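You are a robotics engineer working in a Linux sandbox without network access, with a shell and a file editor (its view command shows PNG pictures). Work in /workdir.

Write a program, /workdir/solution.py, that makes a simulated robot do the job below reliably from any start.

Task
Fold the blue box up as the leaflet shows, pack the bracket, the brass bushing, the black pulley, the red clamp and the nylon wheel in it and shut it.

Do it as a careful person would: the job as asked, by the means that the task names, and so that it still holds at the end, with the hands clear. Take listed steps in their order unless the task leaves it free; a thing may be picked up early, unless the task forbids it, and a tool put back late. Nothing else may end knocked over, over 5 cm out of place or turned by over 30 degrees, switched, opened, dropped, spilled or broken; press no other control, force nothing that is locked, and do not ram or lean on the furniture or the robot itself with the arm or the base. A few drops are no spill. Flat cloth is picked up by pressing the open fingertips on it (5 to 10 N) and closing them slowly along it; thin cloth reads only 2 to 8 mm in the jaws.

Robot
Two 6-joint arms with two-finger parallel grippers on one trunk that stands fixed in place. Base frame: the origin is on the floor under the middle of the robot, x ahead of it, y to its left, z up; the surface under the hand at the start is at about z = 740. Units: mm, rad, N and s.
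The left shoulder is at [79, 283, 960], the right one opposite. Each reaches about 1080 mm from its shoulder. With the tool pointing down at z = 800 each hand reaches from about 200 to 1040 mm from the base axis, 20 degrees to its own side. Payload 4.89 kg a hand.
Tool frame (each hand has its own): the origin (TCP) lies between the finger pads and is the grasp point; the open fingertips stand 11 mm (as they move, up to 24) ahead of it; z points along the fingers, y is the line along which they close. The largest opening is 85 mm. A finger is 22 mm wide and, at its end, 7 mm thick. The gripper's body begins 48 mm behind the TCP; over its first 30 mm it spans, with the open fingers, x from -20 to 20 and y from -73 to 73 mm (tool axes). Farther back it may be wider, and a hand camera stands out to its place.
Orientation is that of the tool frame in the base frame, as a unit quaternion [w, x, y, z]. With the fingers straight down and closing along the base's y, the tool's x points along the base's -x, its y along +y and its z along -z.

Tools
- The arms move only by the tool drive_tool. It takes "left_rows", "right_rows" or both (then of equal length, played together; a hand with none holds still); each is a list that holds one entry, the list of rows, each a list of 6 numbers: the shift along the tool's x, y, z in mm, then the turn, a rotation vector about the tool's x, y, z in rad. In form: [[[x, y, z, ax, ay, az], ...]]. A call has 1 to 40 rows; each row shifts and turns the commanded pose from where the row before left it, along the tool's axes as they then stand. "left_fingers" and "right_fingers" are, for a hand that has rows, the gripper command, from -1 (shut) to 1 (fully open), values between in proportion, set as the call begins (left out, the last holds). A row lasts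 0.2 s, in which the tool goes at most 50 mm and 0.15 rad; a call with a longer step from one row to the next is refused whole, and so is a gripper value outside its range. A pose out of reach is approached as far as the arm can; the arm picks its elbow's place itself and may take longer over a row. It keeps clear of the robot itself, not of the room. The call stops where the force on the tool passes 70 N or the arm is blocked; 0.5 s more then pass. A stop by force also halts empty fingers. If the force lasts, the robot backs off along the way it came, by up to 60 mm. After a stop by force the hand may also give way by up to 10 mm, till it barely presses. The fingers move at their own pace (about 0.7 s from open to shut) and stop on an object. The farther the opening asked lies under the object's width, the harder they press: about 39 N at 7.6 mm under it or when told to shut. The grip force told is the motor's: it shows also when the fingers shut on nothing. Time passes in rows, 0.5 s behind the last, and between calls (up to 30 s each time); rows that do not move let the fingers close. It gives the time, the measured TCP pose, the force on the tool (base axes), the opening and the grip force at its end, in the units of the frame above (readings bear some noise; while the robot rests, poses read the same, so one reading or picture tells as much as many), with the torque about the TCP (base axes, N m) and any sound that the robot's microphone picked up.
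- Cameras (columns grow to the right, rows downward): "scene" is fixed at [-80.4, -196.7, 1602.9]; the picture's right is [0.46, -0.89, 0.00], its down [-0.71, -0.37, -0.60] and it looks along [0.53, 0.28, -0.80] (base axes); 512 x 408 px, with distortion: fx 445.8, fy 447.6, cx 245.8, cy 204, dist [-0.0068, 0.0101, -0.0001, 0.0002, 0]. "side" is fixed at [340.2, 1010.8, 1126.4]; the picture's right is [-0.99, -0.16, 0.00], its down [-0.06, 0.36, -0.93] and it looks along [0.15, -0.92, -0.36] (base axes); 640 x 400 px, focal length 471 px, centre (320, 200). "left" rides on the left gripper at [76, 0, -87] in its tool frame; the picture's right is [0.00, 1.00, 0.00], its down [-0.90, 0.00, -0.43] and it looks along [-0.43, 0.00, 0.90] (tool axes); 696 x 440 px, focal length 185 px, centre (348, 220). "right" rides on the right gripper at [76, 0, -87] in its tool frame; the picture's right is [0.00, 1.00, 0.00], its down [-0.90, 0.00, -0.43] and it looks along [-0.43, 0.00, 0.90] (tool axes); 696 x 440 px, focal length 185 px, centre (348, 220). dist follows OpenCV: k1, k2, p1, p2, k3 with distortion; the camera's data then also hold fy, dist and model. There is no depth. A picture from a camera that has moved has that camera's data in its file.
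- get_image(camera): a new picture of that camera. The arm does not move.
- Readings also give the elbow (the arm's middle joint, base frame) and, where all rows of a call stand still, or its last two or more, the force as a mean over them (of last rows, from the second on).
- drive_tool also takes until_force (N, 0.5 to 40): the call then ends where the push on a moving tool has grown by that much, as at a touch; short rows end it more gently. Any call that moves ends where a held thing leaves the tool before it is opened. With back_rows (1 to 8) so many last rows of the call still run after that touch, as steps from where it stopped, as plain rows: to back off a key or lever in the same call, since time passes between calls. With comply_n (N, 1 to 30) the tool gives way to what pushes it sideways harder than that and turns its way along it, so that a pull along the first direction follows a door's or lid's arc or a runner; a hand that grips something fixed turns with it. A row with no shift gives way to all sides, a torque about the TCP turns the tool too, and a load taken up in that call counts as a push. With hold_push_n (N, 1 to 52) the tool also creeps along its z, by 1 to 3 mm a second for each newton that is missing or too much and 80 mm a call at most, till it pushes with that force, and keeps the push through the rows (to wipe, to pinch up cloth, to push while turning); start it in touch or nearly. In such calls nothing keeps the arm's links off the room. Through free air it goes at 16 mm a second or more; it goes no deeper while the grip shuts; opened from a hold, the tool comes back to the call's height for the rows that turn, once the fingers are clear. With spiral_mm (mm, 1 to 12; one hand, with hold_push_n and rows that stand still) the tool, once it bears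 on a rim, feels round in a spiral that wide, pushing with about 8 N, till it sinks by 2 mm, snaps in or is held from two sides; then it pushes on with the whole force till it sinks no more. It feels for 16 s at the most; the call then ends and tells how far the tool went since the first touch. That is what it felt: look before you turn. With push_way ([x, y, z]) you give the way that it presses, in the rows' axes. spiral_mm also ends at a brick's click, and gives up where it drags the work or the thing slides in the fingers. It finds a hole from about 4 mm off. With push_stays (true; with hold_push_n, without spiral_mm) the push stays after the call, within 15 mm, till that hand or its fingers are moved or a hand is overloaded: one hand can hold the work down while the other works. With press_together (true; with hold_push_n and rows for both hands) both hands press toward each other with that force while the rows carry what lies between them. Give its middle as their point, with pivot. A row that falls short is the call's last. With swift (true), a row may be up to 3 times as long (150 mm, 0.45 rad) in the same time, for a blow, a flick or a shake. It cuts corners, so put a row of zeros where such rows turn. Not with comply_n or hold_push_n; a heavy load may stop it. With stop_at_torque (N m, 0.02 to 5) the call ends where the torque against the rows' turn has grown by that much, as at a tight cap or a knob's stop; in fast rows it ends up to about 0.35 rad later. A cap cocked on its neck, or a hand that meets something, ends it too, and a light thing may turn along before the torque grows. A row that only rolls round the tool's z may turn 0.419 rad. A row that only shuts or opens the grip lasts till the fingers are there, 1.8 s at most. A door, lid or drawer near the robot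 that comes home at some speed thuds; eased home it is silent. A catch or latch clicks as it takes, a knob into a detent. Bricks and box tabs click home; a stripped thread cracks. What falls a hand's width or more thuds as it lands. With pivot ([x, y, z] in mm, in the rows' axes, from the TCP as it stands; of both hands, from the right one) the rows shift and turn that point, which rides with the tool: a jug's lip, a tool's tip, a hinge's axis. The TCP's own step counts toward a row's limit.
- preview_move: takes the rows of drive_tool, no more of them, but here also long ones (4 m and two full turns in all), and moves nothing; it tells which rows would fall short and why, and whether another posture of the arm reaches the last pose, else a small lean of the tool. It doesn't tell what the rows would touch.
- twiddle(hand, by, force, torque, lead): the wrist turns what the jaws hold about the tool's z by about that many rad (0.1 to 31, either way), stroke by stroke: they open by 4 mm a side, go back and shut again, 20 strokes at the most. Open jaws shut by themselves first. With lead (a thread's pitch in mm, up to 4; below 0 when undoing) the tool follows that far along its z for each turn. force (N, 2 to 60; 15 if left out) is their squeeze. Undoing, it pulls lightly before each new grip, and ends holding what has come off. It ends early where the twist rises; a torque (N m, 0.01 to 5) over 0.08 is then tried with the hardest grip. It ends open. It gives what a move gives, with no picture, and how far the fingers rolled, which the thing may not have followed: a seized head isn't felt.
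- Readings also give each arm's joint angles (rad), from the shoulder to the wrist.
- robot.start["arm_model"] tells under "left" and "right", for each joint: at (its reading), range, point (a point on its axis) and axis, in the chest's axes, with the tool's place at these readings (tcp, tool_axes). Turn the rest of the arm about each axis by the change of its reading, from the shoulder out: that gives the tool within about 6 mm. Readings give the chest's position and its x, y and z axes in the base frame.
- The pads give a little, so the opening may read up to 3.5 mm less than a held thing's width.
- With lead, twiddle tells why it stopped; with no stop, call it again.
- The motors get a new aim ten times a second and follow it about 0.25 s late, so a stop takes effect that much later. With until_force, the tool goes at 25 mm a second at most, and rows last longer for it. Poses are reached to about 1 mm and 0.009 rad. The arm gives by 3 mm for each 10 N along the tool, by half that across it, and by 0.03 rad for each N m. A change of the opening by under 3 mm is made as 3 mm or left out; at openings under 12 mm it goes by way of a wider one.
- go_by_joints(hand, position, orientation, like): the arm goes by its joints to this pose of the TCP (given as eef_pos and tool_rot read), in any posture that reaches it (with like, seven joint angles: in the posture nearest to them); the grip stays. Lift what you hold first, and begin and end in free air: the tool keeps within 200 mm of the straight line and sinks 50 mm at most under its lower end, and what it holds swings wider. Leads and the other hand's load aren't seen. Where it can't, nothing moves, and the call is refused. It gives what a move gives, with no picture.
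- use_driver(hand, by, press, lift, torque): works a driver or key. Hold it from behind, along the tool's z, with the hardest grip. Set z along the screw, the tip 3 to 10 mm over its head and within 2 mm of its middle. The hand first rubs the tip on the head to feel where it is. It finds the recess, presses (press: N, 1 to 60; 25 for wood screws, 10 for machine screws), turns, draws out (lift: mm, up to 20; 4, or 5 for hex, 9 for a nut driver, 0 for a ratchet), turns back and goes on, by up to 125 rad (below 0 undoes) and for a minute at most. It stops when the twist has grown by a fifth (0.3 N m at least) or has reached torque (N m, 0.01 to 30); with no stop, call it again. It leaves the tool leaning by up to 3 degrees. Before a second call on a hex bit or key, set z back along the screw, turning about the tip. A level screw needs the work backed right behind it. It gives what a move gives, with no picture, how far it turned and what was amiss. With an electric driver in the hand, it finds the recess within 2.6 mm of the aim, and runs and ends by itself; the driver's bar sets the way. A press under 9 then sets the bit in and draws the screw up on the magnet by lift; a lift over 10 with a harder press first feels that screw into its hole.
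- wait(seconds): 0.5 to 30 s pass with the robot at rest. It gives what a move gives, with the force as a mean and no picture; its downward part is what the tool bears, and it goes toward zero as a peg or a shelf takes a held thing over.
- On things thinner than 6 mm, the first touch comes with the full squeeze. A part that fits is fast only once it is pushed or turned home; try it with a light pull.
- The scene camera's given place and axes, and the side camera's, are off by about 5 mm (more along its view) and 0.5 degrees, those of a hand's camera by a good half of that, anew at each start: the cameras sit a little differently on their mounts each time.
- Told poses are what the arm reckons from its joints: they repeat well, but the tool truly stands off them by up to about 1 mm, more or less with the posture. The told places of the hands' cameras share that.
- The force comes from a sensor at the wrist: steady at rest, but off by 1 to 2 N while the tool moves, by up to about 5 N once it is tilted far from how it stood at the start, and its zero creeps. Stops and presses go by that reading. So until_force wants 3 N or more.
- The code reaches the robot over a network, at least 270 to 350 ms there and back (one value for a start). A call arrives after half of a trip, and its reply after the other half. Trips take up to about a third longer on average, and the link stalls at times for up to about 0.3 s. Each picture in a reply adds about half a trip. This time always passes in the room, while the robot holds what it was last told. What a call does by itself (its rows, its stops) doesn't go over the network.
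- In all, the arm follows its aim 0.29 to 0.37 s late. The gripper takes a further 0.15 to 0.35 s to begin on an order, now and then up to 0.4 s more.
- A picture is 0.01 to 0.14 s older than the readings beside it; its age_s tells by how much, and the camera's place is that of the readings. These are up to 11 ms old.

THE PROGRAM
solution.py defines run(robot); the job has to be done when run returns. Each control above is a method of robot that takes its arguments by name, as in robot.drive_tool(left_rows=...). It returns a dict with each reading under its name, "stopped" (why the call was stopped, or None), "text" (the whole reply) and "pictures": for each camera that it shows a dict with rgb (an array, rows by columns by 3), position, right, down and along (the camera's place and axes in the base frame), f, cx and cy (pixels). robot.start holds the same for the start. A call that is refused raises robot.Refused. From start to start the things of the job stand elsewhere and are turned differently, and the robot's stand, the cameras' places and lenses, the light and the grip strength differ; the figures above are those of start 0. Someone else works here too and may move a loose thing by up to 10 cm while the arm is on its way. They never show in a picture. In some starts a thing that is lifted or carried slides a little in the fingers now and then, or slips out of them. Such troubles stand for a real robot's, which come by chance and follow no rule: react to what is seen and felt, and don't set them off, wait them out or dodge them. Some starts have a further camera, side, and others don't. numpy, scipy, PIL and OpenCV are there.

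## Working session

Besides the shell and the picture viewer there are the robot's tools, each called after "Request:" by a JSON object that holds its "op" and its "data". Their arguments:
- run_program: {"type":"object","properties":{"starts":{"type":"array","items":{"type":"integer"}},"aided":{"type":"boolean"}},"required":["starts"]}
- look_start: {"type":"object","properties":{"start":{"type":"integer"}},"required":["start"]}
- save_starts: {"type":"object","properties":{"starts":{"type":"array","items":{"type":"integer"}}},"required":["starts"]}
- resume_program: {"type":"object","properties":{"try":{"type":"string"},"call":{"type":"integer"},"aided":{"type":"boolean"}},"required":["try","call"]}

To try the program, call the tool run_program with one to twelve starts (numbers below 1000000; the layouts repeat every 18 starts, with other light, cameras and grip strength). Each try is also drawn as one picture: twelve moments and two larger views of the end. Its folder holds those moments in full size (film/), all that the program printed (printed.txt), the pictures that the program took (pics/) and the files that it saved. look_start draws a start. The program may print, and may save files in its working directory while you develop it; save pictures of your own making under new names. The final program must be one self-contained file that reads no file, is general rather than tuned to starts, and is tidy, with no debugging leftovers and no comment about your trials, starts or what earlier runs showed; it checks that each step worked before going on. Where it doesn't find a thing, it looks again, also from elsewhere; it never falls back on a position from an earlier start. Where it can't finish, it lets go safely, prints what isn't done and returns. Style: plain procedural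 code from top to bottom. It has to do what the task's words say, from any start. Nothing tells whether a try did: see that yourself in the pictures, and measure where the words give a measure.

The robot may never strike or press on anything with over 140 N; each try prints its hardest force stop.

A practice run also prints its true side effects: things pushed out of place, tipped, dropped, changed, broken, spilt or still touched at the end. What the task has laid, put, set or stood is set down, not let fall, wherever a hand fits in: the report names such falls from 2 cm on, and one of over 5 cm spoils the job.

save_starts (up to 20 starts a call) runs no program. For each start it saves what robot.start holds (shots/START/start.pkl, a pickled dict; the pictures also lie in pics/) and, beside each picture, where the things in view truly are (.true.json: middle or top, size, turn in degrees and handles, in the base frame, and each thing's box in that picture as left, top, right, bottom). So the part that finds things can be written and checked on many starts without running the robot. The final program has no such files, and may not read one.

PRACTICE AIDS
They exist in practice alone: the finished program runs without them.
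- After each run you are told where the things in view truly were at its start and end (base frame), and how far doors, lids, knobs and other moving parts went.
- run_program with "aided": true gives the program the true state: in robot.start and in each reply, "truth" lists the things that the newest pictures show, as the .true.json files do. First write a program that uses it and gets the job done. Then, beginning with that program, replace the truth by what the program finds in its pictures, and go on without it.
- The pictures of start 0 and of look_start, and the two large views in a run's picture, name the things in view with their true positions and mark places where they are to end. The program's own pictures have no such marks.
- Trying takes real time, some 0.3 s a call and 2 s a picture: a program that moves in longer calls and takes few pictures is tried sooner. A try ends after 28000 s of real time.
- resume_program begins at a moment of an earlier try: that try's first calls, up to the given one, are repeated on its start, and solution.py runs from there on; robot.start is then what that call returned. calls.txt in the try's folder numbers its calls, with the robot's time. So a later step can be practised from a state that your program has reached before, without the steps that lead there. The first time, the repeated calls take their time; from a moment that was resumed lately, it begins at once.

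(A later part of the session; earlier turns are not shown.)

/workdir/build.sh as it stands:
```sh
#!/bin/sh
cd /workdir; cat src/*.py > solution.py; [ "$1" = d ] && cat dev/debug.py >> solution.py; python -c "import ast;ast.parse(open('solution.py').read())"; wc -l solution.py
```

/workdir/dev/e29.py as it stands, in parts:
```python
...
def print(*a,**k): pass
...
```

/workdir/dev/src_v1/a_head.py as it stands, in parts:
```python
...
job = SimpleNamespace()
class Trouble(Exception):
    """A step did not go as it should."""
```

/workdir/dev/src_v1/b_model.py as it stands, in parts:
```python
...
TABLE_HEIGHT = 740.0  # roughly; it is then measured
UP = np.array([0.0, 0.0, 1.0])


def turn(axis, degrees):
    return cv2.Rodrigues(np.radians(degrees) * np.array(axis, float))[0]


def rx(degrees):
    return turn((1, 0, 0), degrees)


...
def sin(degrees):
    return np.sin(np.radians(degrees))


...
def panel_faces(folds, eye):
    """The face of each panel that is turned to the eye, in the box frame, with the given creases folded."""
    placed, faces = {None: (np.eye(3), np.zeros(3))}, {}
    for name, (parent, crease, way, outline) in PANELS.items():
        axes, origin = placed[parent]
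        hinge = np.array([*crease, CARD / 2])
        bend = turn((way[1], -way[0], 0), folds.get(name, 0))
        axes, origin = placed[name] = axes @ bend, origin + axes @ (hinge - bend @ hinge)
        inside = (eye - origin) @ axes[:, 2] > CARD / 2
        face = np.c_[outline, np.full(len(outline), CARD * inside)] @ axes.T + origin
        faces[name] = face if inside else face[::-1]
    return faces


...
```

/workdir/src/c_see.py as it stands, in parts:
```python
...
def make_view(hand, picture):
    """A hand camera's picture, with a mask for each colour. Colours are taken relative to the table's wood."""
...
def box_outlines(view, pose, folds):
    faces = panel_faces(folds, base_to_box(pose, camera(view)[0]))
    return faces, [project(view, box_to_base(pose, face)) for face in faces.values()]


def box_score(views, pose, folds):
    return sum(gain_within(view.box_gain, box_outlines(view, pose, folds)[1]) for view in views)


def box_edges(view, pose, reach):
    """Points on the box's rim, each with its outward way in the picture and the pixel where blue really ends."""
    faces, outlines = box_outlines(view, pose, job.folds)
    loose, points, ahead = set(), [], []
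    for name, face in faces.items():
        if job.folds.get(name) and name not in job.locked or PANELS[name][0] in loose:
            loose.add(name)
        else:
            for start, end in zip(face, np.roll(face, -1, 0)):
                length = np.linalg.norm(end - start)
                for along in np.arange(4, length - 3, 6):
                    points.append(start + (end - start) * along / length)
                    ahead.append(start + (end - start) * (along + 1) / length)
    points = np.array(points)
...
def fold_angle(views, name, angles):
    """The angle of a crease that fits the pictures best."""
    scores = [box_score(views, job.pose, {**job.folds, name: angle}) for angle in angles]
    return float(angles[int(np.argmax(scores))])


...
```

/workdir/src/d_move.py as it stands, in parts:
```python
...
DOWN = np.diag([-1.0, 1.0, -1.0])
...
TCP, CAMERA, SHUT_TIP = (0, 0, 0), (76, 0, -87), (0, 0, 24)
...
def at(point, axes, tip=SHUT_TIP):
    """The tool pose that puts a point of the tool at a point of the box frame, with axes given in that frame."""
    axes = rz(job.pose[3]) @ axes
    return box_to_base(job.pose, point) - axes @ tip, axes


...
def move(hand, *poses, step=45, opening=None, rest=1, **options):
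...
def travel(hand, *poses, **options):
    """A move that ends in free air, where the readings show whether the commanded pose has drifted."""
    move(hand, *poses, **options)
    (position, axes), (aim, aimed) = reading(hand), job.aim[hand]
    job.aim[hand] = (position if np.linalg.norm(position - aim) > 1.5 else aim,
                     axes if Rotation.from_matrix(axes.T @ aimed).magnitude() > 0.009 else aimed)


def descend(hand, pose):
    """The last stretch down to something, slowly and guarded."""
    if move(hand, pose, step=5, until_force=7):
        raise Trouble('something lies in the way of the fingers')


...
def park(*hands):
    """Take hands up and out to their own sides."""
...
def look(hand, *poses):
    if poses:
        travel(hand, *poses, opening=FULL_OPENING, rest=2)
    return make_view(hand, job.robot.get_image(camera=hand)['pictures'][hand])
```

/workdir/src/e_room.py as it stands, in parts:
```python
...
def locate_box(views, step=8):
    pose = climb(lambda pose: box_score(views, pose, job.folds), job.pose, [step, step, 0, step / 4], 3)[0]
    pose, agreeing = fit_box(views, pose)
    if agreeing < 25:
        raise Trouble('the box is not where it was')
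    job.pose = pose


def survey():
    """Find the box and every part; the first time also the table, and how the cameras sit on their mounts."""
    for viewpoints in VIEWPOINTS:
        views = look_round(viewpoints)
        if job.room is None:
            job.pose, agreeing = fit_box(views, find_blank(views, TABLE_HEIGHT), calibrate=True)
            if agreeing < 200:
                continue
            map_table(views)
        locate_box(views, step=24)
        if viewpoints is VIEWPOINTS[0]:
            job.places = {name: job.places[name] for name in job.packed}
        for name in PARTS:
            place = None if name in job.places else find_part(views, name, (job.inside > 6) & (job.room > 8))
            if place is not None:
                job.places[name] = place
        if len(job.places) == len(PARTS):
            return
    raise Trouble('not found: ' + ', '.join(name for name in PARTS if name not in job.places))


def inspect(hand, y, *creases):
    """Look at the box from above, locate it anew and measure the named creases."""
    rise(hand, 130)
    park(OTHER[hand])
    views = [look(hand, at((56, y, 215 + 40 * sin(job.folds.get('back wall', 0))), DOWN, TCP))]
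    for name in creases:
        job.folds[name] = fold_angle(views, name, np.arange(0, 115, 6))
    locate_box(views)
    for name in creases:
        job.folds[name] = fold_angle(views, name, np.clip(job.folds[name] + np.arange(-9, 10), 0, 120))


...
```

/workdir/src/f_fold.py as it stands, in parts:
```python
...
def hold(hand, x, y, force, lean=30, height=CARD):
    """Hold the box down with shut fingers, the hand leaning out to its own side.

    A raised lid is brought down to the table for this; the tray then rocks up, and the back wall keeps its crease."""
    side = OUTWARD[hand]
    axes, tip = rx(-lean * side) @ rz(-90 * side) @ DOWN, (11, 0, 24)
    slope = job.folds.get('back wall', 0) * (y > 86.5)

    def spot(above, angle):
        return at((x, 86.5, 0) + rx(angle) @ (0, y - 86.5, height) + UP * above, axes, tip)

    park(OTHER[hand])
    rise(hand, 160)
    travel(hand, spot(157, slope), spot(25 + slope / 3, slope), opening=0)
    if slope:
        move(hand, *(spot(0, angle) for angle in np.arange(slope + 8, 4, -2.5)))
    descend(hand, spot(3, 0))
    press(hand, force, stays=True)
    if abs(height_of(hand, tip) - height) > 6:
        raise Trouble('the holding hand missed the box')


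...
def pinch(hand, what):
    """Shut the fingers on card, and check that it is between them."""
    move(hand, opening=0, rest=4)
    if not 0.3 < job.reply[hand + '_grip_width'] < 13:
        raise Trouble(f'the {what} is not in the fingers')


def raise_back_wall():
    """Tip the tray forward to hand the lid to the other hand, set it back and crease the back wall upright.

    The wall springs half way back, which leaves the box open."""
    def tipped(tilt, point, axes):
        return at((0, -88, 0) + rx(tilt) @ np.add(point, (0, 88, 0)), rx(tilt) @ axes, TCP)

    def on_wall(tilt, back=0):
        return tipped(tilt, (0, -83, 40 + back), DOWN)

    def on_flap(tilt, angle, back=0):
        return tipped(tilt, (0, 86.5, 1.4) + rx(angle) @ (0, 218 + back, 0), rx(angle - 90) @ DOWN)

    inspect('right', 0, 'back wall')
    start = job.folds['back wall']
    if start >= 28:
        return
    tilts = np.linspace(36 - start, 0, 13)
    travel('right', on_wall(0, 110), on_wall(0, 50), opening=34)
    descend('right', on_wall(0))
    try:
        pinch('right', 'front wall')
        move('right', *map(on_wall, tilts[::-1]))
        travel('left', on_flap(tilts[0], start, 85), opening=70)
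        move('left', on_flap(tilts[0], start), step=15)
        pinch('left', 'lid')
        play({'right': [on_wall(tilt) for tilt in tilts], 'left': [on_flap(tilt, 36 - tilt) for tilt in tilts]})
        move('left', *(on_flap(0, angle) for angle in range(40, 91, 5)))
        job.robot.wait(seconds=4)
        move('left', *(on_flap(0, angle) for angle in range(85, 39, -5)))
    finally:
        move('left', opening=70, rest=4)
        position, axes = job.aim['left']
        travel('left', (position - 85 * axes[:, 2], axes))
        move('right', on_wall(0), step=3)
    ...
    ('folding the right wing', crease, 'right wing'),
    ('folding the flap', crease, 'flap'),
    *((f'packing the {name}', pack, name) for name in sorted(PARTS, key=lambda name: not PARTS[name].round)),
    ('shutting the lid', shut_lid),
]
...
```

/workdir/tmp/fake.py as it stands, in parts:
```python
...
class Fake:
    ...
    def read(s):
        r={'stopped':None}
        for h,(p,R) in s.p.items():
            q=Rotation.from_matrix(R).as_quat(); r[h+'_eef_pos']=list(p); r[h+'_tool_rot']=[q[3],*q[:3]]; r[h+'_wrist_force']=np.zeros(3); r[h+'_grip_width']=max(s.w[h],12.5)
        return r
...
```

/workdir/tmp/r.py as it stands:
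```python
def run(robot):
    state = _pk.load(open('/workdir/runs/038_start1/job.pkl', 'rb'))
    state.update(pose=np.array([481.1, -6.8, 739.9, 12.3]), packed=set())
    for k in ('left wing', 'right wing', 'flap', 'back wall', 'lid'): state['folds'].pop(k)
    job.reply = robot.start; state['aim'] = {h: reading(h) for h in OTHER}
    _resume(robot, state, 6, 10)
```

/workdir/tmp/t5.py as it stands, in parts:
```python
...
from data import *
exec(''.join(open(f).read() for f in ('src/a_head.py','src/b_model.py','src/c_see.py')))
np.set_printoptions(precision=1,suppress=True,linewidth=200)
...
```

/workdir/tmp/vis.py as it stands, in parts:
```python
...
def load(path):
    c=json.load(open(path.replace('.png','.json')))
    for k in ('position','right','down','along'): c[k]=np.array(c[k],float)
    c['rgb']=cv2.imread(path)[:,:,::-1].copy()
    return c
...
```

Request:
{"op": "resume_program", "data": {"try": "038_start1", "call": 371, "aided": true}}

```text
start 1: the program ran to its end; ended at 1129 s after 67 calls; force stops 1, the hardest at 70 N; side effects: parts box lid is still touched; parts box flap is still touched; picture: runs/048_start1/film.png
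truly, at the start (base frame, mm): blue box middle [433.0, 171.0, 741.0], turned 1.0 degrees; bracket middle [318.0, -206.0, 749.0], turned 0.0 degrees; blue box inside top [433.0, 172.0, 743.0], turned 1.0 degrees; brass bushing middle [360.0, -72.0, 750.0], turned 18.0 degrees; black pulley middle [378.0, -138.0, 749.0], turned 129.0 degrees; red clamp middle [445.0, -87.0, 749.0], turned -112.0 degrees; nylon wheel middle [485.0, -194.0, 750.0], turned 177.0 degrees; box leaflet middle [723.0, 253.0, 873.0], turned -78.0 degrees; blue box right side middle [549.0, 173.0, 741.0], turned to 0.0 degrees (shut 90.0, open 0.0); blue box right front ear middle [551.0, 60.0, 741.0], turned to -0.0 degrees (shut 90.0, open 0.0); blue box front wall middle [435.0, 59.0, 741.0], turned to -0.0 degrees (shut 90.0, open 0.0); blue box right back ear middle [547.0, 283.0, 741.0], turned to 0.0 degrees (shut 90.0, open 0.0); blue box wall top middle [435.0, 32.0, 741.0], turned to -0.0 degrees (shut 90.0, open 0.0); blue box inner wall middle [436.0, 4.0, 741.0], turned to 0.0 degrees (shut 90.0, open 0.0); green work shirt middle [535.0, -544.0, 781.0], its own corners (two of the hem, then the upper outer ends) [[399.0, -500.0, 742.0], [535.0, -526.0, 741.0], [449.0, -620.0, 743.0], [465.0, -465.0, 741.0]], the middle of its top edge [674.0, -553.0, 749.0], 13% lying open; blue box back wall middle [431.0, 282.0, 741.0], turned to -0.0 degrees (shut 90.0, open 0.0)
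truly, at the end (base frame, mm): blue box middle [480.0, 6.0, 787.0], turned 12.0 degrees; bracket middle [318.0, -206.0, 749.0], turned 0.0 degrees; blue box inside top [480.0, 8.0, 787.0], turned 12.0 degrees; brass bushing middle [257.0, -68.0, 750.0], turned 24.0 degrees; black pulley middle [285.0, -132.0, 749.0], turned 130.0 degrees; red clamp middle [377.0, -264.0, 749.0], turned 180.0 degrees; nylon wheel middle [447.0, -277.0, 750.0], turned 177.0 degrees; blue box lid flap middle [415.0, 304.0, 741.0], turned to -0.1 degrees (shut 90.0, open 0.0); blue box lid middle [437.0, 205.0, 741.0], turned to 0.2 degrees (shut 90.0, open 0.0); blue box back wall middle [459.0, 102.0, 741.0], turned to 31.5 degrees (shut 90.0, open 0.0); blue box left back ear middle [400.0, 73.0, 765.0], turned to 91.5 degrees (shut 90.0, open 0.0); blue box left lid wing middle [352.0, 190.0, 760.0], turned to 92.9 degrees (shut 90.0, open 0.0); blue box right back ear middle [526.0, 101.0, 765.0], turned to 92.6 degrees (shut 90.0, open 0.0); blue box right lid wing middle [519.0, 227.0, 760.0], turned to 96.4 degrees (shut 90.0, open 0.0); blue box left side middle [388.0, -1.0, 808.0], turned to 89.0 degrees (shut 90.0, open 0.0); blue box right side middle [567.0, 38.0, 808.0], turned to 89.1 degrees (shut 90.0, open 0.0)
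truly, parts that move: blue box right side turns from 90 (shut) to 0 (open) degrees: 0 at the start, 0 to 89.3 on the way, 89.1 at the end; blue box right front ear turns from 90 (shut) to 0 (open) degrees: -0 at the start, -12.7 to 155.5 on the way, 89.6 at the end; blue box front wall turns from 90 (shut) to 0 (open) degrees: -0 at the start, -0.1 to 91.2 on the way, 89.4 at the end; blue box right back ear turns from 90 (shut) to 0 (open) degrees: 0 at the start, -12.9 to 160.3 on the way, 92.6 at the end; blue box wall top turns from 90 (shut) to 0 (open) degrees: -0 at the start, -0 to 89.8 on the way, 87 at the end; blue box inner wall turns from 90 (shut) to 0 (open) degrees: 0 at the start, 0 to 107.9 on the way, 92.1 at the end; blue box back wall turns from 90 (shut) to 0 (open) degrees: -0 at the start, -0 to 37.2 on the way, 31.5 at the end; blue box left back ear turns from 90 (shut) to 0 (open) degrees: -7.7 at the start, -7.7 to 160.3 on the way, 91.5 at the end
folding the flap the fingers did not find the table beside the card
```

```bash
cd /workdir; cat runs/048_start1/log.txt | cut -c1-220
```

```text
== STEP 6 raising the back wall after call 0
#1 934s raise_back_wall>inspect>park L [107.6 494.7 329.3] F [ 0.8  0.  -0.8] w 84.8   
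#2 938s raise_back_wall>inspect>look R [ 55.7   0.7 205.3] F [ 0.3 -0.4 -0.1] w 85.2   
#3 PIC right raise_back_wall>inspect>look
== inspect right back wall [0.0] [480.1  -7.2 739.9  12.3] err [-0.9 -0.2 -0.7] true rs=89 wt=88 rbe=93 rfe=90 iw=91 fw=89 lfe=90 lbe=92 ls=89
#4 941s raise_back_wall R [  0.6 -82.2  68.2] F [-0.1 -0.5  0.1] w 34.4   
#5 944s raise_back_wall>descend R [  0.7 -83.2  16.1] F [ 0.2 -0.   0.2] w 34.4   
#6 946s raise_back_wall>pinch R [  0.9 -83.1  14.9] F [ 0.2 -0.2  0.3] w 9.6   
#7 950s raise_back_wall R [  0.9 -93.4  14.9] F [-1.  -0.1 -0.9] w 9.6   
#8 953s raise_back_wall L [  0.8 284.6 273. ] F [ 4.3 -1.1 -2.1] w 70.0   
#9 955s raise_back_wall L [  0.  214.9 222.6] F [ 4.3 -1.1 -2.3] w 70.0   
#10 958s raise_back_wall>pinch L [  0.1 208.6 217.9] F [ 4.2 -1.2 -2.3] w 2.8   
#11 962s raise_back_wall L [  0.1 244.5 115.6] F [ 4.7  2.3 -1.8] w 3.2   
#11 962s raise_back_wall R [  1.3 -84.1  15.5] F [-0.  -4.  -0.4] w 9.6   
#12 965s raise_back_wall L [ -0.2  86.2 196. ] F [2.5 2.3 1.4] w 3.2   
#14 973s raise_back_wall L [  0.2 235.  127.3] F [ 4.5 -0.5 -1.4] w 2.8   
#15 976s raise_back_wall L [  0.9 240.9 131.9] F [ 4.  -1.7 -1.9] w 70.4   
#16 978s raise_back_wall L [ -0.1 306.5 187. ] F [ 4.4 -1.7 -1.6] w 70.4   
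#17 979s raise_back_wall R [  0.7 -83.1  15.4] F [ 0.5 -0.1 -0.1] w 9.2   
#18 981s raise_back_wall R [  0.7 -83.1  16.6] F [ 0.5  0.1 -0.3] w 34.0   
#19 983s raise_back_wall>inspect>rise R [  0.3 -82.9 130.9] F [ 0.8  0.3 -0.4] w 34.0   
#20 986s raise_back_wall>inspect>park L [108.3 495.1 325. ] F [ 0.8  0.  -0.9] w 70.4   
#21 988s raise_back_wall>inspect>look R [ 55.8   0.4 203.3] F [-0.2 -0.4 -0.1] w 85.2   
#22 PIC right raise_back_wall>inspect>look
== inspect right back wall [36.0] [479.8  -6.7 739.9  12.3] err [-1.2  0.3  0.3] true rs=89 wt=87 rbe=93 rfe=90 iw=92 fw=89 lfe=90 lbe=92 ls=89 bw=37
== STEP 7 folding the left wing after call 22
#23 993s crease>hold R [ 45.6 179.6 102.6] F [ 0.2  0.2 -0.1] w 0.0   
#24 998s crease>hold R [ 45.4 199.6  16.7] F [-0.4  0.2 -0.3] w 0.0   
#25 999s crease>hold>descend R [ 44.7 200.3   8.5] F [-0.   0.3 -0.3] w 0.0   
#26 1001s crease>hold>press R [ 45.9 200.9   5. ] F [-10.9  -5.4  39. ] w 0.0   
#27 1006s crease>lift_edge>find_table L [-144.8  233.6   30.9] F [ 0.7 -0.1 -0.6] w 60.4   
#28 1008s crease>lift_edge>find_table>descend L [-144.8  234.4    5.2] F [ 0.3 -0.1 -0.6] w 60.4   
#29 1010s crease>lift_edge>find_table>press L [-145.1  233.7    0. ] F [-2.   1.   5.4] w 60.8   
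#30 1014s crease>lift_edge L [-132.5  235.6   16.4] F [-15.    3.   -0.3] w 60.4   
#31 1017s crease>lift_edge L [-118.   234.1   30.8] F [-8.4 -0.   4.1] w 60.8   
#32 1020s crease L [-68.7 233.8  12.1] F [ 0.4 -0.3  4.6] w 60.8   
#34 1030s crease L [-123.5  233.8   80.6] F [ 0.6  0.5 -1.1] w 60.4   
#35 1032s crease>rise L [-123.7  234.3  224.9] F [ 1.4  0.2 -1. ] w 60.4   
#36 1037s crease>rise R [ 44.8 171.7  91.7] F [-0.2  0.6 -0.7] w 0.0   
#37 1039s crease>inspect>park>rise R [ 45.  153.7 159.9] F [-0.3  0.6 -1. ] w 0.0   
#38 1043s crease>inspect>park R [-104.6 -481.8  315.1] F [0.3 0.6 0.1] w 0.0   
#39 1046s crease>inspect>look L [ 55.8 119.8 228.6] F [ 0.4  0.9 -0.9] w 85.2   
#40 PIC left crease>inspect>look
== inspect left back wall left wing [5.0, 99.0] [482.8 -22.7 739.9  12.1] err [  3.8 -28.7   0.1] true rs=89 wt=87 rbe=93 rfe=90 iw=92 fw=89 lfe=90 lbe=92 ls=89 bw=32
== STEP 8 folding the right wing after call 40
#41 1050s crease>hold>park L [106.5 511.2 329.8] F [ 0.3  0.1 -0.5] w 85.2   
#42 1055s crease>hold R [-28.8 181.9  40. ] F [-0.5  0.2 -0.8] w 0.0   
#43 1057s crease>hold R [-28.3 181.7  14.4] F [-0.6  0.3 -0.5] w 0.0   
#44 1058s crease>hold>descend R [-28.5 182.3   9.1] F [-0.7 -0.  -0.5] w 0.0   
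#45 1060s crease>hold>press R [-28.6 182.3   6. ] F [-10.5  -3.9  40.8] w 0.0   
#46 1065s crease>lift_edge>find_table L [144.7 234.2  31.1] F [ 0.7  0.1 -0.5] w 60.4   
#47 1067s crease>lift_edge>find_table>descend L [144.6 233.7   5.5] F [ 0.9  0.2 -0.5] w 60.4   
#48 1070s crease>lift_edge>find_table>press L [145.3 234.1   0.1] F [0.8 0.4 3.7] w 60.4   
#49 1073s crease>lift_edge L [134.8 234.2  21.5] F [21.6 -0.   4.8] w 60.8   
#50 1076s crease>lift_edge L [117.7 233.7  30.3] F [ 7.3 -0.3  2. ] w 60.4   
#51 1080s crease L [ 71.  233.8  10.7] F [ 3.2 -1.5  1.9] w 60.4   
#53 1089s crease L [123.1 234.3  79.1] F [ 0.7  0.1 -1. ] w 60.4   
#54 1091s crease>rise L [122.9 234.3 225.1] F [ 1.1  0.1 -1.2] w 60.4   
#55 1097s crease>rise R [-28.7 142.9  91.5] F [-0.7  0.2 -1.2] w 0.0   
#56 1098s crease>inspect>park>rise R [-29.6 116.5 160. ] F [-0.5  0.8 -1.6] w 0.0   
#57 1102s crease>inspect>park R [-103.7 -466.7  315. ] F [ 0.8 -0.1  0.1] w 0.0   
#58 1104s crease>inspect>look L [ 55.6 120.  206.5] F [ 1.   0.4 -0.8] w 85.2   
#59 PIC left crease>inspect>look
== inspect left back wall right wing [5.0, 93.0] [471.3 -30.1 739.9  12. ] err [ -8.7 -35.1   0. ] true rs=89 wt=87 rbe=93 rfe=90 iw=92 fw=89 lfe=90 lbe=92 ls=89 bw=32
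== STEP 9 folding the flap after call 59
#60 1109s crease>hold>park L [119.1 516.9 328.9] F [ 1.  -0.  -0.5] w 85.2   
#61 1114s crease>hold R [  1.  190.6  41.2] F [ 0.   0.5 -0.6] w 0.0   
#62 1116s crease>hold R [  0.8 190.6  15. ] F [-0.3  0.4 -0.7] w 0.0   
#63 1118s crease>hold>descend R [  1.5 191.1   9.8] F [-0.5  0.4 -0.5] w 0.0   
#64 1120s crease>hold>press R [  1.5 191.3   4.8] F [-10.4  -4.4  40.5] w 0.0   
#65 1124s crease>lift_edge>find_table L [ -0.1 359.1  29.4] F [ 0.9  0.2 -0.4] w 85.2   
#66 1127s crease>lift_edge>find_table>descend L [ -0.2 359.2   3.7] F [ 0.8  0.  -0.2] w 85.2   
#67 1129s crease>lift_edge>find_table>press L [  0.2 359.8   2.8] F [1.1 0.8 3.7] w 85.2   
== TROUBLE the fingers did not find the table beside the card
```

View /workdir/runs/048_start1/film.png

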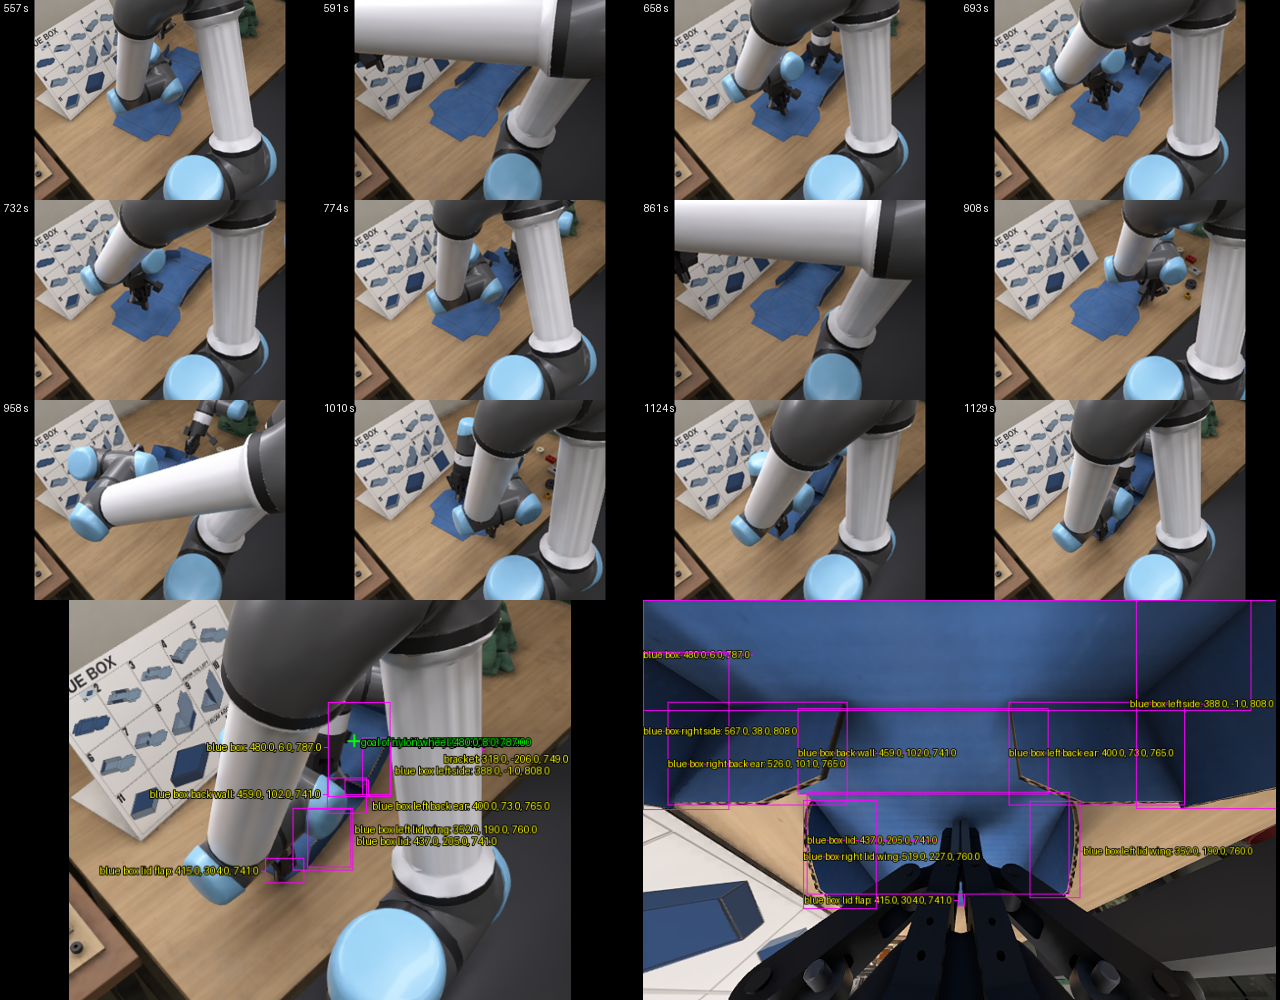

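```bash
cd /workdir; ls runs/048_start1 runs/048_start1/pics | tail -40; cat tmp/sheet.py
```

```text
runs/048_start1:
calls.txt
film
film.png
log.txt
pics
printed.txt
snap_0.pkl
snap_22.pkl
snap_40.pkl
snap_59.pkl
solution.py

runs/048_start1/pics:
429_left.json
429_left.png
432_right.json
432_right.png
452_right.json
452_right.png
471_left.json
471_left.png
491_left.json
491_left.png
import sys,glob,cv2,numpy as np
d=sys.argv[1] if sys.argv[1]!='-' else sorted(glob.glob('runs/*'))[-1]
fs=sorted(glob.glob(d+'/pics/*.png'))
a,b=(int(sys.argv[2]),int(sys.argv[3])) if len(sys.argv)>3 else (0,99)
fs=fs[a:b]; cols=int(sys.argv[4]) if len(sys.argv)>4 else 3
ims=[]
for f in fs:
    im=cv2.imread(f); im=cv2.resize(im,(560,354)); cv2.putText(im,f.split('/')[-1][:-4],(4,16),0,0.55,(0,255,255),2); ims.append(im)
while len(ims)%cols: ims.append(np.zeros_like(ims[0]))
cv2.imwrite('tmp/a.png',np.vstack([np.hstack(ims[i:i+cols]) for i in range(0,len(ims),cols)]))
```

```bash
cd /workdir; python tmp/sheet.py runs/048_start1 1 5 2; ls runs/048_start1/film
```

```text
00_557s.png
01_591s.png
02_658s.png
03_693s.png
04_732s.png
05_774s.png
06_861s.png
07_908s.png
08_958s.png
09_1010s.png
10_1124s.png
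11_1129s.png
```

View /workdir/tmp/a.png

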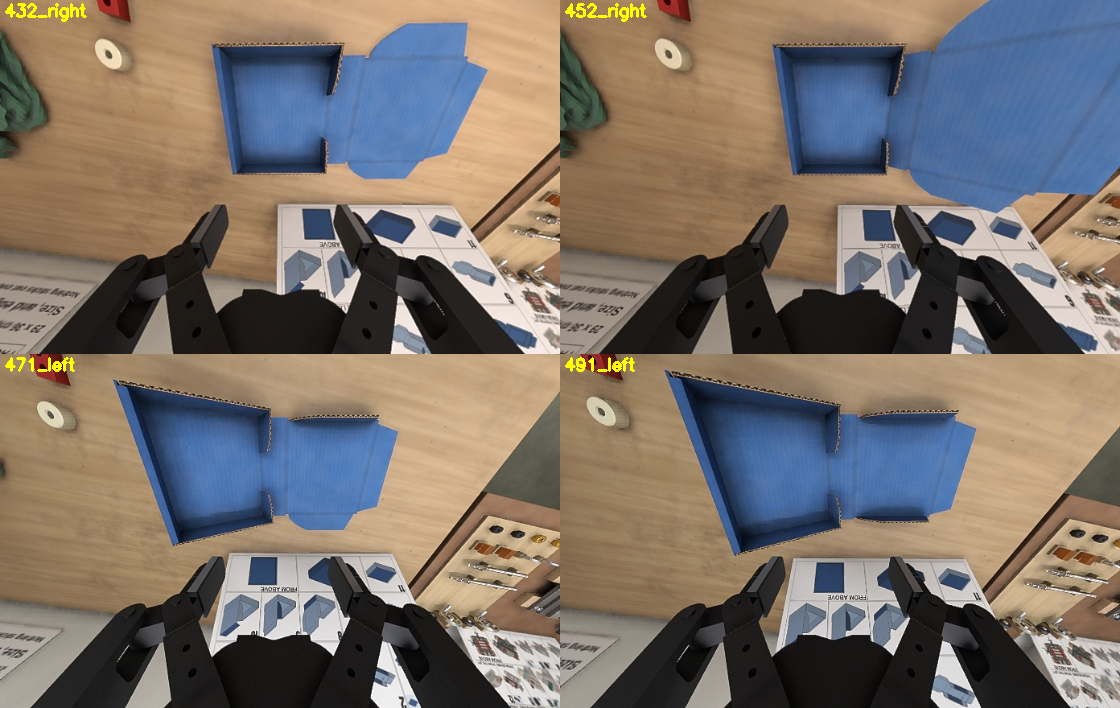

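```bash
cd /workdir; python - <<'EOF'
import re
def sub(f, a, b):
    s = open(f).read(); assert s.count(a) == 1, (f, a, s.count(a)); open(f, 'w').write(s.replace(a, b))
sub('src/b_model.py', '''    """The face of each panel that is turned to the eye, in the box frame, with the given creases folded."""
    placed, faces = {None: (np.eye(3), np.zeros(3))}, {}
''', '''    """The face of each panel that is turned to the eye, in the box frame, with the given creases folded.

    A negative angle of the back wall stands for the box rocked back: its lid on the table, its tray raised."""
    rock = rx(min(folds.get('back wall', 0), 0))
    placed, faces = {None: (rock, BACK_EDGE - rock @ BACK_EDGE)}, {}
''')
sub('src/b_model.py', "bend = turn((way[1], -way[0], 0), folds.get(name, 0))", "bend = turn((way[1], -way[0], 0), abs(folds.get(name, 0)))")
sub('src/b_model.py', "UP = np.array([0.0, 0.0, 1.0])\n", "UP = np.array([0.0, 0.0, 1.0])\nFRONT_EDGE, BACK_EDGE = np.array([0, -88.0, 0]), np.array([0, 86.5, 0])\n")
sub('src/c_see.py', "if job.folds.get(name) and name not in job.locked", "if job.folds.get(name, 0) > 0 and name not in job.locked")
sub('src/e_room.py', '''def survey():
''', '''def measure(views, creases, step=8):
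    """Locate the box anew and measure the named creases, first roughly and then finely."""
    for offsets in (np.arange(-180, 181, 6), np.arange(-9, 10)):
        for name in creases:
            angles = np.clip(job.folds.get(name, 0) + offsets, -60 * (name == 'back wall'), 120)
            job.folds[name] = fold_angle(views, name, np.unique(angles))
        locate_box(views, step)


def survey():
''')
sub('src/e_room.py', "        locate_box(views, step=24)\n        if viewpoints", "        measure(views, ['back wall'] * bool(job.locked), step=24)\n        if viewpoints")
sub('src/e_room.py', '''    views = [look(hand, at((56, y, 215 + 40 * sin(job.folds.get('back wall', 0))), DOWN, TCP))]
    for name in creases:
        job.folds[name] = fold_angle(views, name, np.arange(0, 115, 6))
    locate_box(views)
    for name in creases:
        job.folds[name] = fold_angle(views, name, np.clip(job.folds[name] + np.arange(-9, 10), 0, 120))
''', '''    measure([look(hand, at((56, y, 215 + 40 * abs(sin(job.folds.get('back wall', 0)))), DOWN, TCP))], creases)
''')
sub('src/f_fold.py', "    slope = job.folds.get('back wall', 0) * (y > 86.5)\n", "    slope = max(job.folds.get('back wall', 0), 0) * (y > BACK_EDGE[1])\n")
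sub('src/f_fold.py', "        return at((x, 86.5, 0) + rx(angle) @ (0, y - 86.5, height) + UP * above, axes, tip)", "        return at(BACK_EDGE + rx(angle) @ ((x, y, height) - BACK_EDGE) + UP * above, axes, tip)")
sub('src/f_fold.py', '''def raise_back_wall():
    """Tip the tray forward to hand the lid to the other hand, set it back and crease the back wall upright.

    The wall springs half way back, which leaves the box open."""
    def tipped(tilt, point, axes):
        return at((0, -88, 0) + rx(tilt) @ np.add(point, (0, 88, 0)), rx(tilt) @ axes, TCP)

    def on_wall(tilt, back=0):
        return tipped(tilt, (0, -83, 40 + back), DOWN)

    def on_flap''', '''def tipped(tilt, point, axes):
    """A tool pose that rides with the tray as it tips forward on its front edge, or back on its back edge."""
    edge = FRONT_EDGE if tilt > 0 else BACK_EDGE
    return at(edge + rx(tilt) @ (point - edge), rx(tilt) @ axes, TCP)


def on_wall(tilt, back=0):
    return tipped(tilt, (0, -83, 40 + back), DOWN)


def level_tray():
    """Where the box has stayed rocked back, take it by the front wall and stand the tray on the table."""
    tilt = job.folds['back wall']
    if tilt < -4:
        park('left')
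        travel('right', on_wall(tilt, 110), on_wall(tilt, 50), opening=40)
        descend('right', on_wall(tilt))
        pinch('right', 'front wall')
        move('right', *map(on_wall, np.linspace(tilt, 0, 14)))
        move('right', opening=34, rest=4)
        inspect('right', 0, 'back wall')
    if job.folds['back wall'] < -4:
        raise Trouble('the tray does not stand on the table')


def raise_back_wall():
    """Tip the tray forward to hand the lid to the other hand, set it back and crease the back wall upright.

    The wall springs half way back, which leaves the box open."""
    def on_flap''')
sub('src/f_fold.py', '''    inspect('right', 0, 'back wall')
    start = job.folds['back wall']
''', '''    inspect('right', 0, 'back wall')
    level_tray()
    start = job.folds['back wall']
''')
sub('src/f_fold.py', '''    ('folding the flap', crease, 'flap'),
''', '''    ('folding the flap', crease, 'flap'),
    ('standing the tray on the table', level_tray),
''')
EOF
./build.sh; cat > tmp/t11.py <<'EOF'
import json, pickle, cv2, numpy as np, sys, time
sys.path.insert(0, '/workdir'); import solution as S
np.set_printoptions(precision=1, suppress=True)
def pic(f):
    d = json.load(open(f + '.json')); d['rgb'] = cv2.imread(f + '.png')[..., ::-1]; return d
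print(json.load(open('runs/048_start1/pics/471_left.json')))
S.job.__dict__.update(pickle.load(open('runs/048_start1/snap_22.pkl', 'rb'))[1])
for f, cr in (('471_left', ['back wall', 'left wing']), ('491_left', ['back wall', 'right wing'])):
    t = time.time()
    S.measure([S.make_view('left', pic('runs/048_start1/pics/' + f))], cr)
    print(S.job.pose, [S.job.folds[c] for c in cr], time.time() - t)
EOF
python tmp/t11.py
```

```text
1234 solution.py
{'position': [434.3, 106.9, 1066.5], 'right': [-0.2073, 0.9783, 0.0023], 'down': [0.8826, 0.1861, 0.4318], 'along': [0.422, 0.0916, -0.902], 'f': 185.3, 'cx': 348.0, 'cy': 220.0, 'age_s': 0.127}
[481.4  -7.6 739.9  12. ] [-31.0, 102.0] 0.3217313289642334
[482.5  -9.  739.9  12.2] [-32.0, 98.0] 0.31108927726745605
```

```bash
cd /workdir; grep -h "== inspect" runs/038_start1/log.txt runs/039_start14/log.txt 2>/dev/null| cut -c1-200; ls runs | tail -12; python - <<'EOF'
import cv2
im = cv2.imread('/workdir/runs/048_start1/pics/491_left.png')[20:260, 120:560]
cv2.imwrite('/workdir/tmp/a.png', cv2.resize(im, None, fx=3, fy=3, interpolation=cv2.INTER_CUBIC))
EOF
cat >> tmp/t11.py <<'EOF'
v = S.make_view('left', pic('runs/048_start1/pics/' + f))
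im = cv2.resize(cv2.imread('runs/048_start1/pics/' + f + '.png'), None, fx=3, fy=3, interpolation=cv2.INTER_CUBIC)
for o in S.box_outlines(v, S.job.pose, {**S.job.folds, 'left wing': 93, 'right wing': 96})[1]:
    cv2.polylines(im, [np.round((o + 0.5) * 3 - 0.5).astype(np.int32)], True, (0, 255, 255), 1)
cv2.imwrite('tmp/a.png', im[60:780, 360:1680])
EOF
python tmp/t11.py
```

```text
== inspect left left side [85.0] [482.1  -6.8 740.   14. ] err [ 0.1  1.2 -0. ] true ls=85 lbe=-8
== inspect left right side [86.0] [482.7  -6.6 740.   14.3] err [-0.3  0.4  0.3] true rbe=-13 rs=87 rfe=-13 ls=85 lbe=-8
== inspect right right front ear left front ear [94.0, 99.0] [477.2  -5.4 739.9  12.4] err [-0.8  0.6 -0.6] true rbe=-13 rs=87 rfe=89 lfe=89 ls=86 lbe=-8
== inspect right front wall [90.0] [479.7  -6.1 739.9  12.3] err [-0.3  0.9  0.3] true rbe=-13 rs=89 rfe=90 fw=90 wt=75 iw=104 lfe=90 ls=89 lbe=-8
== inspect right front wall left side right side [88.0, 90.0, 91.0] [479.4  -5.7 739.9  12.3] err [-0.6  0.3  0.3] true rbe=-13 rs=89 rfe=90 fw=89 wt=88 iw=91 lfe=90 ls=89 lbe=-8
== inspect left right back ear left back ear [102.0, 99.0] [481.1  -6.8 739.9  12.3] err [ 0.1  0.2 -0.7] true rbe=93 rs=89 rfe=90 fw=89 wt=88 iw=91 lfe=90 ls=89 lbe=92
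== inspect left left wing [95.0] [483.   -7.8 739.9  12.1] err [-1.   0.2  0.1] true rbe=93 rs=89 llw=94 rfe=90 fw=89 wt=88 iw=91 lfe=90 ls=89 lbe=92
== inspect left right wing [98.0] [483.6  -8.4 739.9  12.1] err [-1.4 -0.4  0.1] true rlw=96 rbe=93 rs=89 llw=94 rfe=90 fw=89 wt=88 iw=91 lfe=90 ls=89 lbe=92
== inspect left flap [67.0] [484.3  -7.4 739.9  12. ] err [-1.7  1.6 -0. ] true rlw=96 rbe=93 lf=63 rs=89 llw=94 rfe=90 fw=89 wt=88 iw=91 lfe=90 ls=89 lbe=92
== inspect right back wall [39.0] [485.2 -10.5 739.9  12.8] err [-0.8 -0.5 -0.2] true rlw=91 rbe=93 bw=39 lf=63 rs=90 llw=94 rfe=90 fw=89 wt=94 iw=85 lfe=90 ls=89 lbe=92
== inspect right [] [485.8 -10.4 739.9  12.7] err [-0.2 -0.4 -0.3] true rlw=91 rbe=93 bw=39 lf=63 rs=90 llw=94 rfe=90 fw=89 wt=94 iw=85 lfe=90 ls=90 lbe=92
038_start1
038_start14
039_start1
040_start1
041_start1
042_start1
043_start1
044_start1
045_start1
046_start1
047_start1
048_start1
{'position': [434.3, 106.9, 1066.5], 'right': [-0.2073, 0.9783, 0.0023], 'down': [0.8826, 0.1861, 0.4318], 'along': [0.422, 0.0916, -0.902], 'f': 185.3, 'cx': 348.0, 'cy': 220.0, 'age_s': 0.127}
[481.4  -7.6 739.9  12. ] [-31.0, 102.0] 0.30254459381103516
[482.5  -9.  739.9  12.2] [-32.0, 98.0] 0.29316186904907227
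```

View /workdir/tmp/a.png

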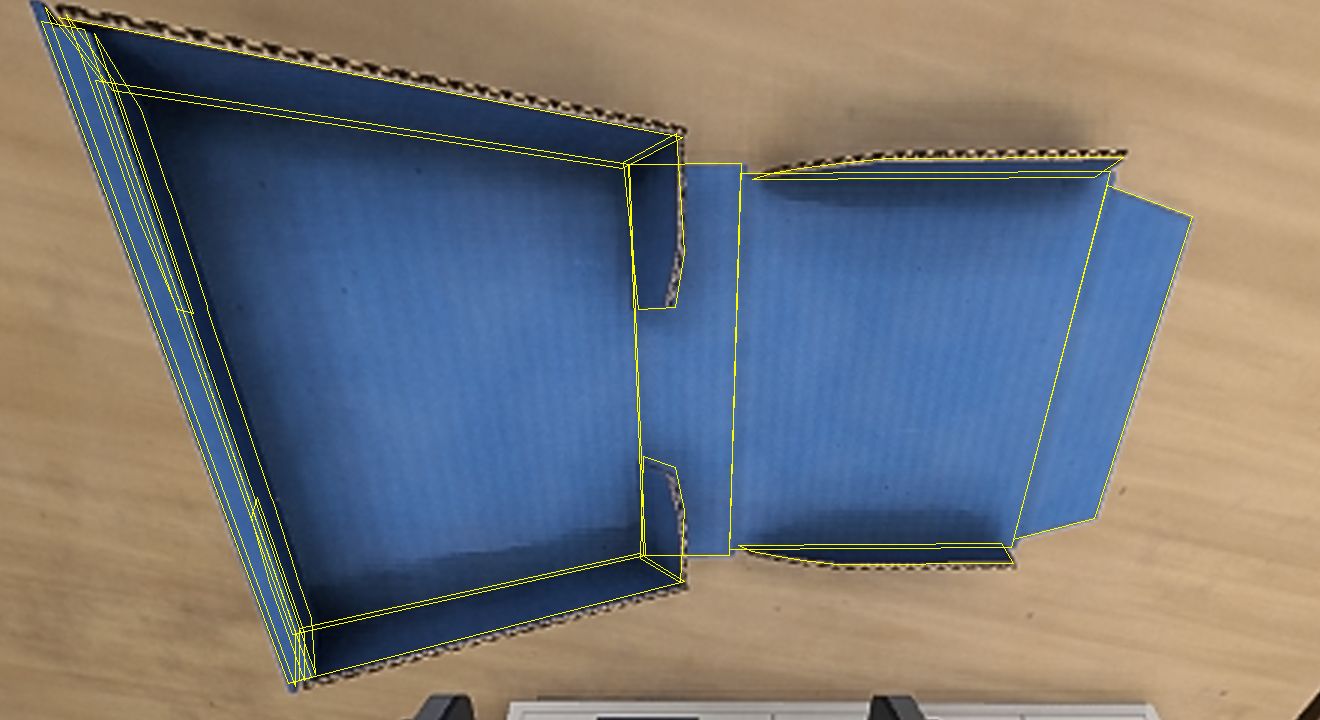

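```bash
cd /workdir; cat >> tmp/t11.py <<'EOF'
f = '471_left'
v = S.make_view('left', pic('runs/048_start1/pics/' + f))
S.job.folds['right wing'] = 0; S.measure([v], ['back wall', 'left wing'])
print(S.job.pose, [(a, round(S.box_score([v], S.job.pose, {**S.job.folds, 'left wing': a}))) for a in range(84, 112, 2)])
src = cv2.imread('runs/048_start1/pics/' + f + '.png')
m = np.dstack([v.masks['blue'] * 255, v.masks['wood'] * 120, v.masks['wood'] * 200]).astype(np.uint8)
out = []
for s in (src, m):
    im = cv2.resize(s, None, fx=6, fy=6, interpolation=cv2.INTER_NEAREST)
    for o in S.box_outlines(v, S.job.pose, {**S.job.folds, 'left wing': 93})[1]:
        cv2.polylines(im, [np.round((o + 0.5) * 6 - 0.5).astype(np.int32)], True, (0, 255, 255), 1)
    out.append(im[50 * 6:110 * 6, 320 * 6:510 * 6])
cv2.imwrite('tmp/a.png', np.vstack(out))
EOF
python tmp/t11.py | tail -1
```

```text
[481.6  -7.6 739.9  11.9] [(84, 42758), (86, 42923), (88, 43025), (90, 43207), (92, 43300), (94, 43368), (96, 43373), (98, 43314), (100, 43259), (102, 43314), (104, 43312), (106, 43312), (108, 43312), (110, 43312)]
```

View /workdir/tmp/a.png

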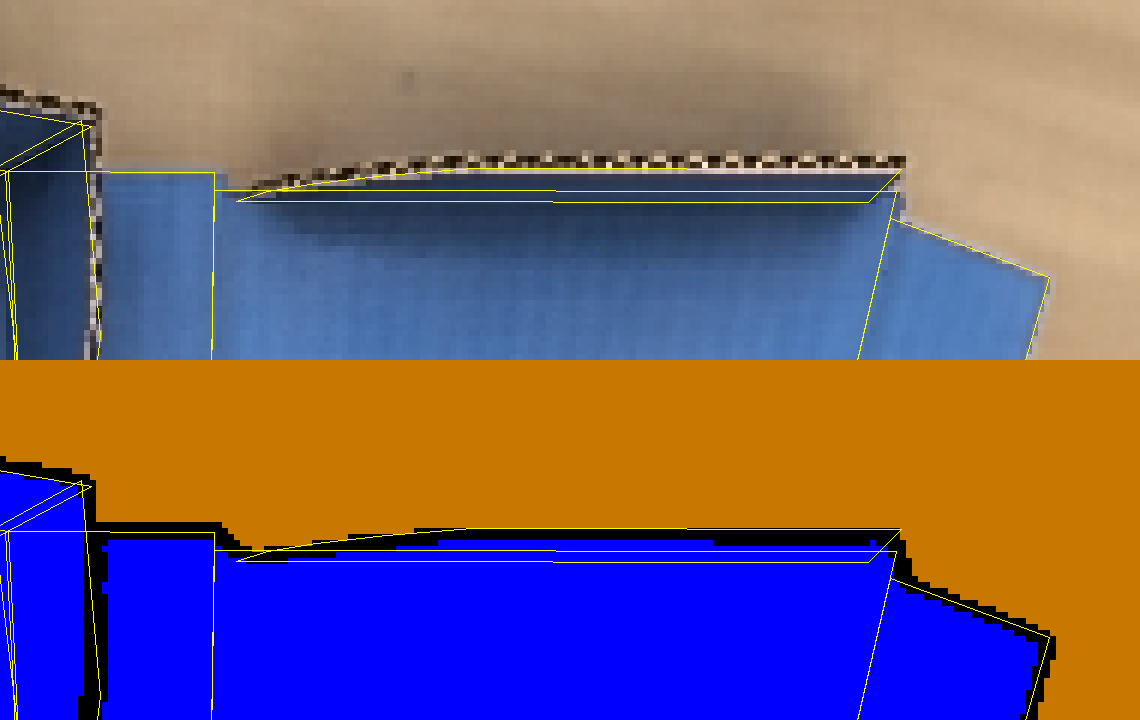

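```bash
cd /workdir; sed -i "s/215 + 40 \* abs(sin(job.folds.get('back wall', 0))))/215 + 40 * sin(max(job.folds.get('back wall', 0), 0)))/" src/e_room.py; grep -n "215 + 40" src/e_room.py; sed -i 's/_resume(robot, state, 6, 10)/_resume(robot, state, 6)/' tmp/r.py; cat tmp/r.py; ./build.sh d; cat tmp/r.py >> solution.py
```

```text
64:    measure([look(hand, at((56, y, 215 + 40 * sin(max(job.folds.get('back wall', 0), 0))), DOWN, TCP))], creases)

def run(robot):
    state = _pk.load(open('/workdir/runs/038_start1/job.pkl', 'rb'))
    state.update(pose=np.array([481.1, -6.8, 739.9, 12.3]), packed=set())
    for k in ('left wing', 'right wing', 'flap', 'back wall', 'lid'): state['folds'].pop(k)
    job.reply = robot.start; state['aim'] = {h: reading(h) for h in OTHER}
    _resume(robot, state, 6)
1289 solution.py
```

Request:
{"op": "resume_program", "data": {"try": "038_start1", "call": 371, "aided": true}}

```text
start 1: the program ran to its end; ended at 1183 s after 86 calls; force stops 0; side effects: none; picture: runs/049_start1/film.png
truly, at the start (base frame, mm): blue box middle [433.0, 171.0, 741.0], turned 1.0 degrees; bracket middle [318.0, -206.0, 749.0], turned 0.0 degrees; blue box inside top [433.0, 172.0, 743.0], turned 1.0 degrees; brass bushing middle [360.0, -72.0, 750.0], turned 18.0 degrees; black pulley middle [378.0, -138.0, 749.0], turned 129.0 degrees; red clamp middle [445.0, -87.0, 749.0], turned -112.0 degrees; nylon wheel middle [485.0, -194.0, 750.0], turned 177.0 degrees; box leaflet middle [723.0, 253.0, 873.0], turned -78.0 degrees; blue box right side middle [549.0, 173.0, 741.0], turned to 0.0 degrees (shut 90.0, open 0.0); blue box right front ear middle [551.0, 60.0, 741.0], turned to -0.0 degrees (shut 90.0, open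 0.0); blue box front wall middle [435.0, 59.0, 741.0], turned to -0.0 degrees (shut 90.0, open 0.0); blue box right back ear middle [547.0, 283.0, 741.0], turned to 0.0 degrees (shut 90.0, open 0.0); blue box wall top middle [435.0, 32.0, 741.0], turned to -0.0 degrees (shut 90.0, open 0.0); blue box inner wall middle [436.0, 4.0, 741.0], turned to 0.0 degrees (shut 90.0, open 0.0); green work shirt middle [535.0, -544.0, 781.0], its own corners (two of the hem, then the upper outer ends) [[399.0, -500.0, 742.0], [535.0, -526.0, 741.0], [449.0, -620.0, 743.0], [465.0, -465.0, 741.0]], the middle of its top edge [674.0, -553.0, 749.0], 13% lying open; blue box back wall middle [431.0, 282.0, 741.0], turned to -0.0 degrees (shut 90.0, open 0.0)
truly, at the end (base frame, mm): blue box middle [483.0, -8.0, 741.0], turned 13.0 degrees; bracket middle [318.0, -206.0, 749.0], turned 0.0 degrees; blue box inside top [483.0, -6.0, 743.0], turned 13.0 degrees; brass bushing middle [257.0, -68.0, 750.0], turned 24.0 degrees; black pulley middle [285.0, -132.0, 749.0], turned 130.0 degrees; red clamp middle [377.0, -264.0, 749.0], turned 180.0 degrees; nylon wheel middle [447.0, -277.0, 750.0], turned 177.0 degrees; blue box left back ear middle [403.0, 59.0, 766.0], turned to 91.5 degrees (shut 90.0, open 0.0); blue box left side middle [394.0, -28.0, 766.0], turned to 89.0 degrees (shut 90.0, open 0.0); blue box back wall middle [460.0, 97.0, 754.0], turned to 31.5 degrees (shut 90.0, open 0.0); blue box wall top middle [502.0, -89.0, 791.0], turned to 85.7 degrees (shut 90.0, open 0.0); blue box inner wall middle [501.0, -85.0, 767.0], turned to 93.4 degrees (shut 90.0, open 0.0); blue box right back ear middle [528.0, 86.0, 766.0], turned to 92.5 degrees (shut 90.0, open 0.0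); blue box front wall middle [502.0, -92.0, 766.0], turned to 89.4 degrees (shut 90.0, open 0.0); blue box left lid wing middle [358.0, 161.0, 827.0], turned to 93.6 degrees (shut 90.0, open 0.0); blue box right side middle [573.0, 12.0, 766.0], turned to 89.1 degrees (shut 90.0, open 0.0)
truly, parts that move: blue box right side turns from 90 (shut) to 0 (open) degrees: 0 at the start, 0 to 89.2 on the way, 89.1 at the end; blue box right front ear turns from 90 (shut) to 0 (open) degrees: -0 at the start, -0 to -0 on the way, -0 at the end; blue box front wall turns from 90 (shut) to 0 (open) degrees: -0 at the start, -0 to 90.4 on the way, 89.4 at the end; blue box right back ear turns from 90 (shut) to 0 (open) degrees: 0 at the start, 0 to 93.3 on the way, 92.5 at the end; blue box wall top turns from 90 (shut) to 0 (open) degrees: -0 at the start, -0 to 88.8 on the way, 85.7 at the end; blue box inner wall turns from 90 (shut) to 0 (open) degrees: 0 at the start, 0 to 93.7 on the way, 93.4 at the end; blue box back wall turns from 90 (shut) to 0 (open) degrees: -0 at the start, -2.3 to 37.2 on the way, 31.5 at the end; blue box left back ear turns from 90 (shut) to 0 (open) degrees: 92.3 at the start, 91.5 to 92.3 on the way, 91.5 at the end
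packing the brass bushing the brass bushing is not where it was
```

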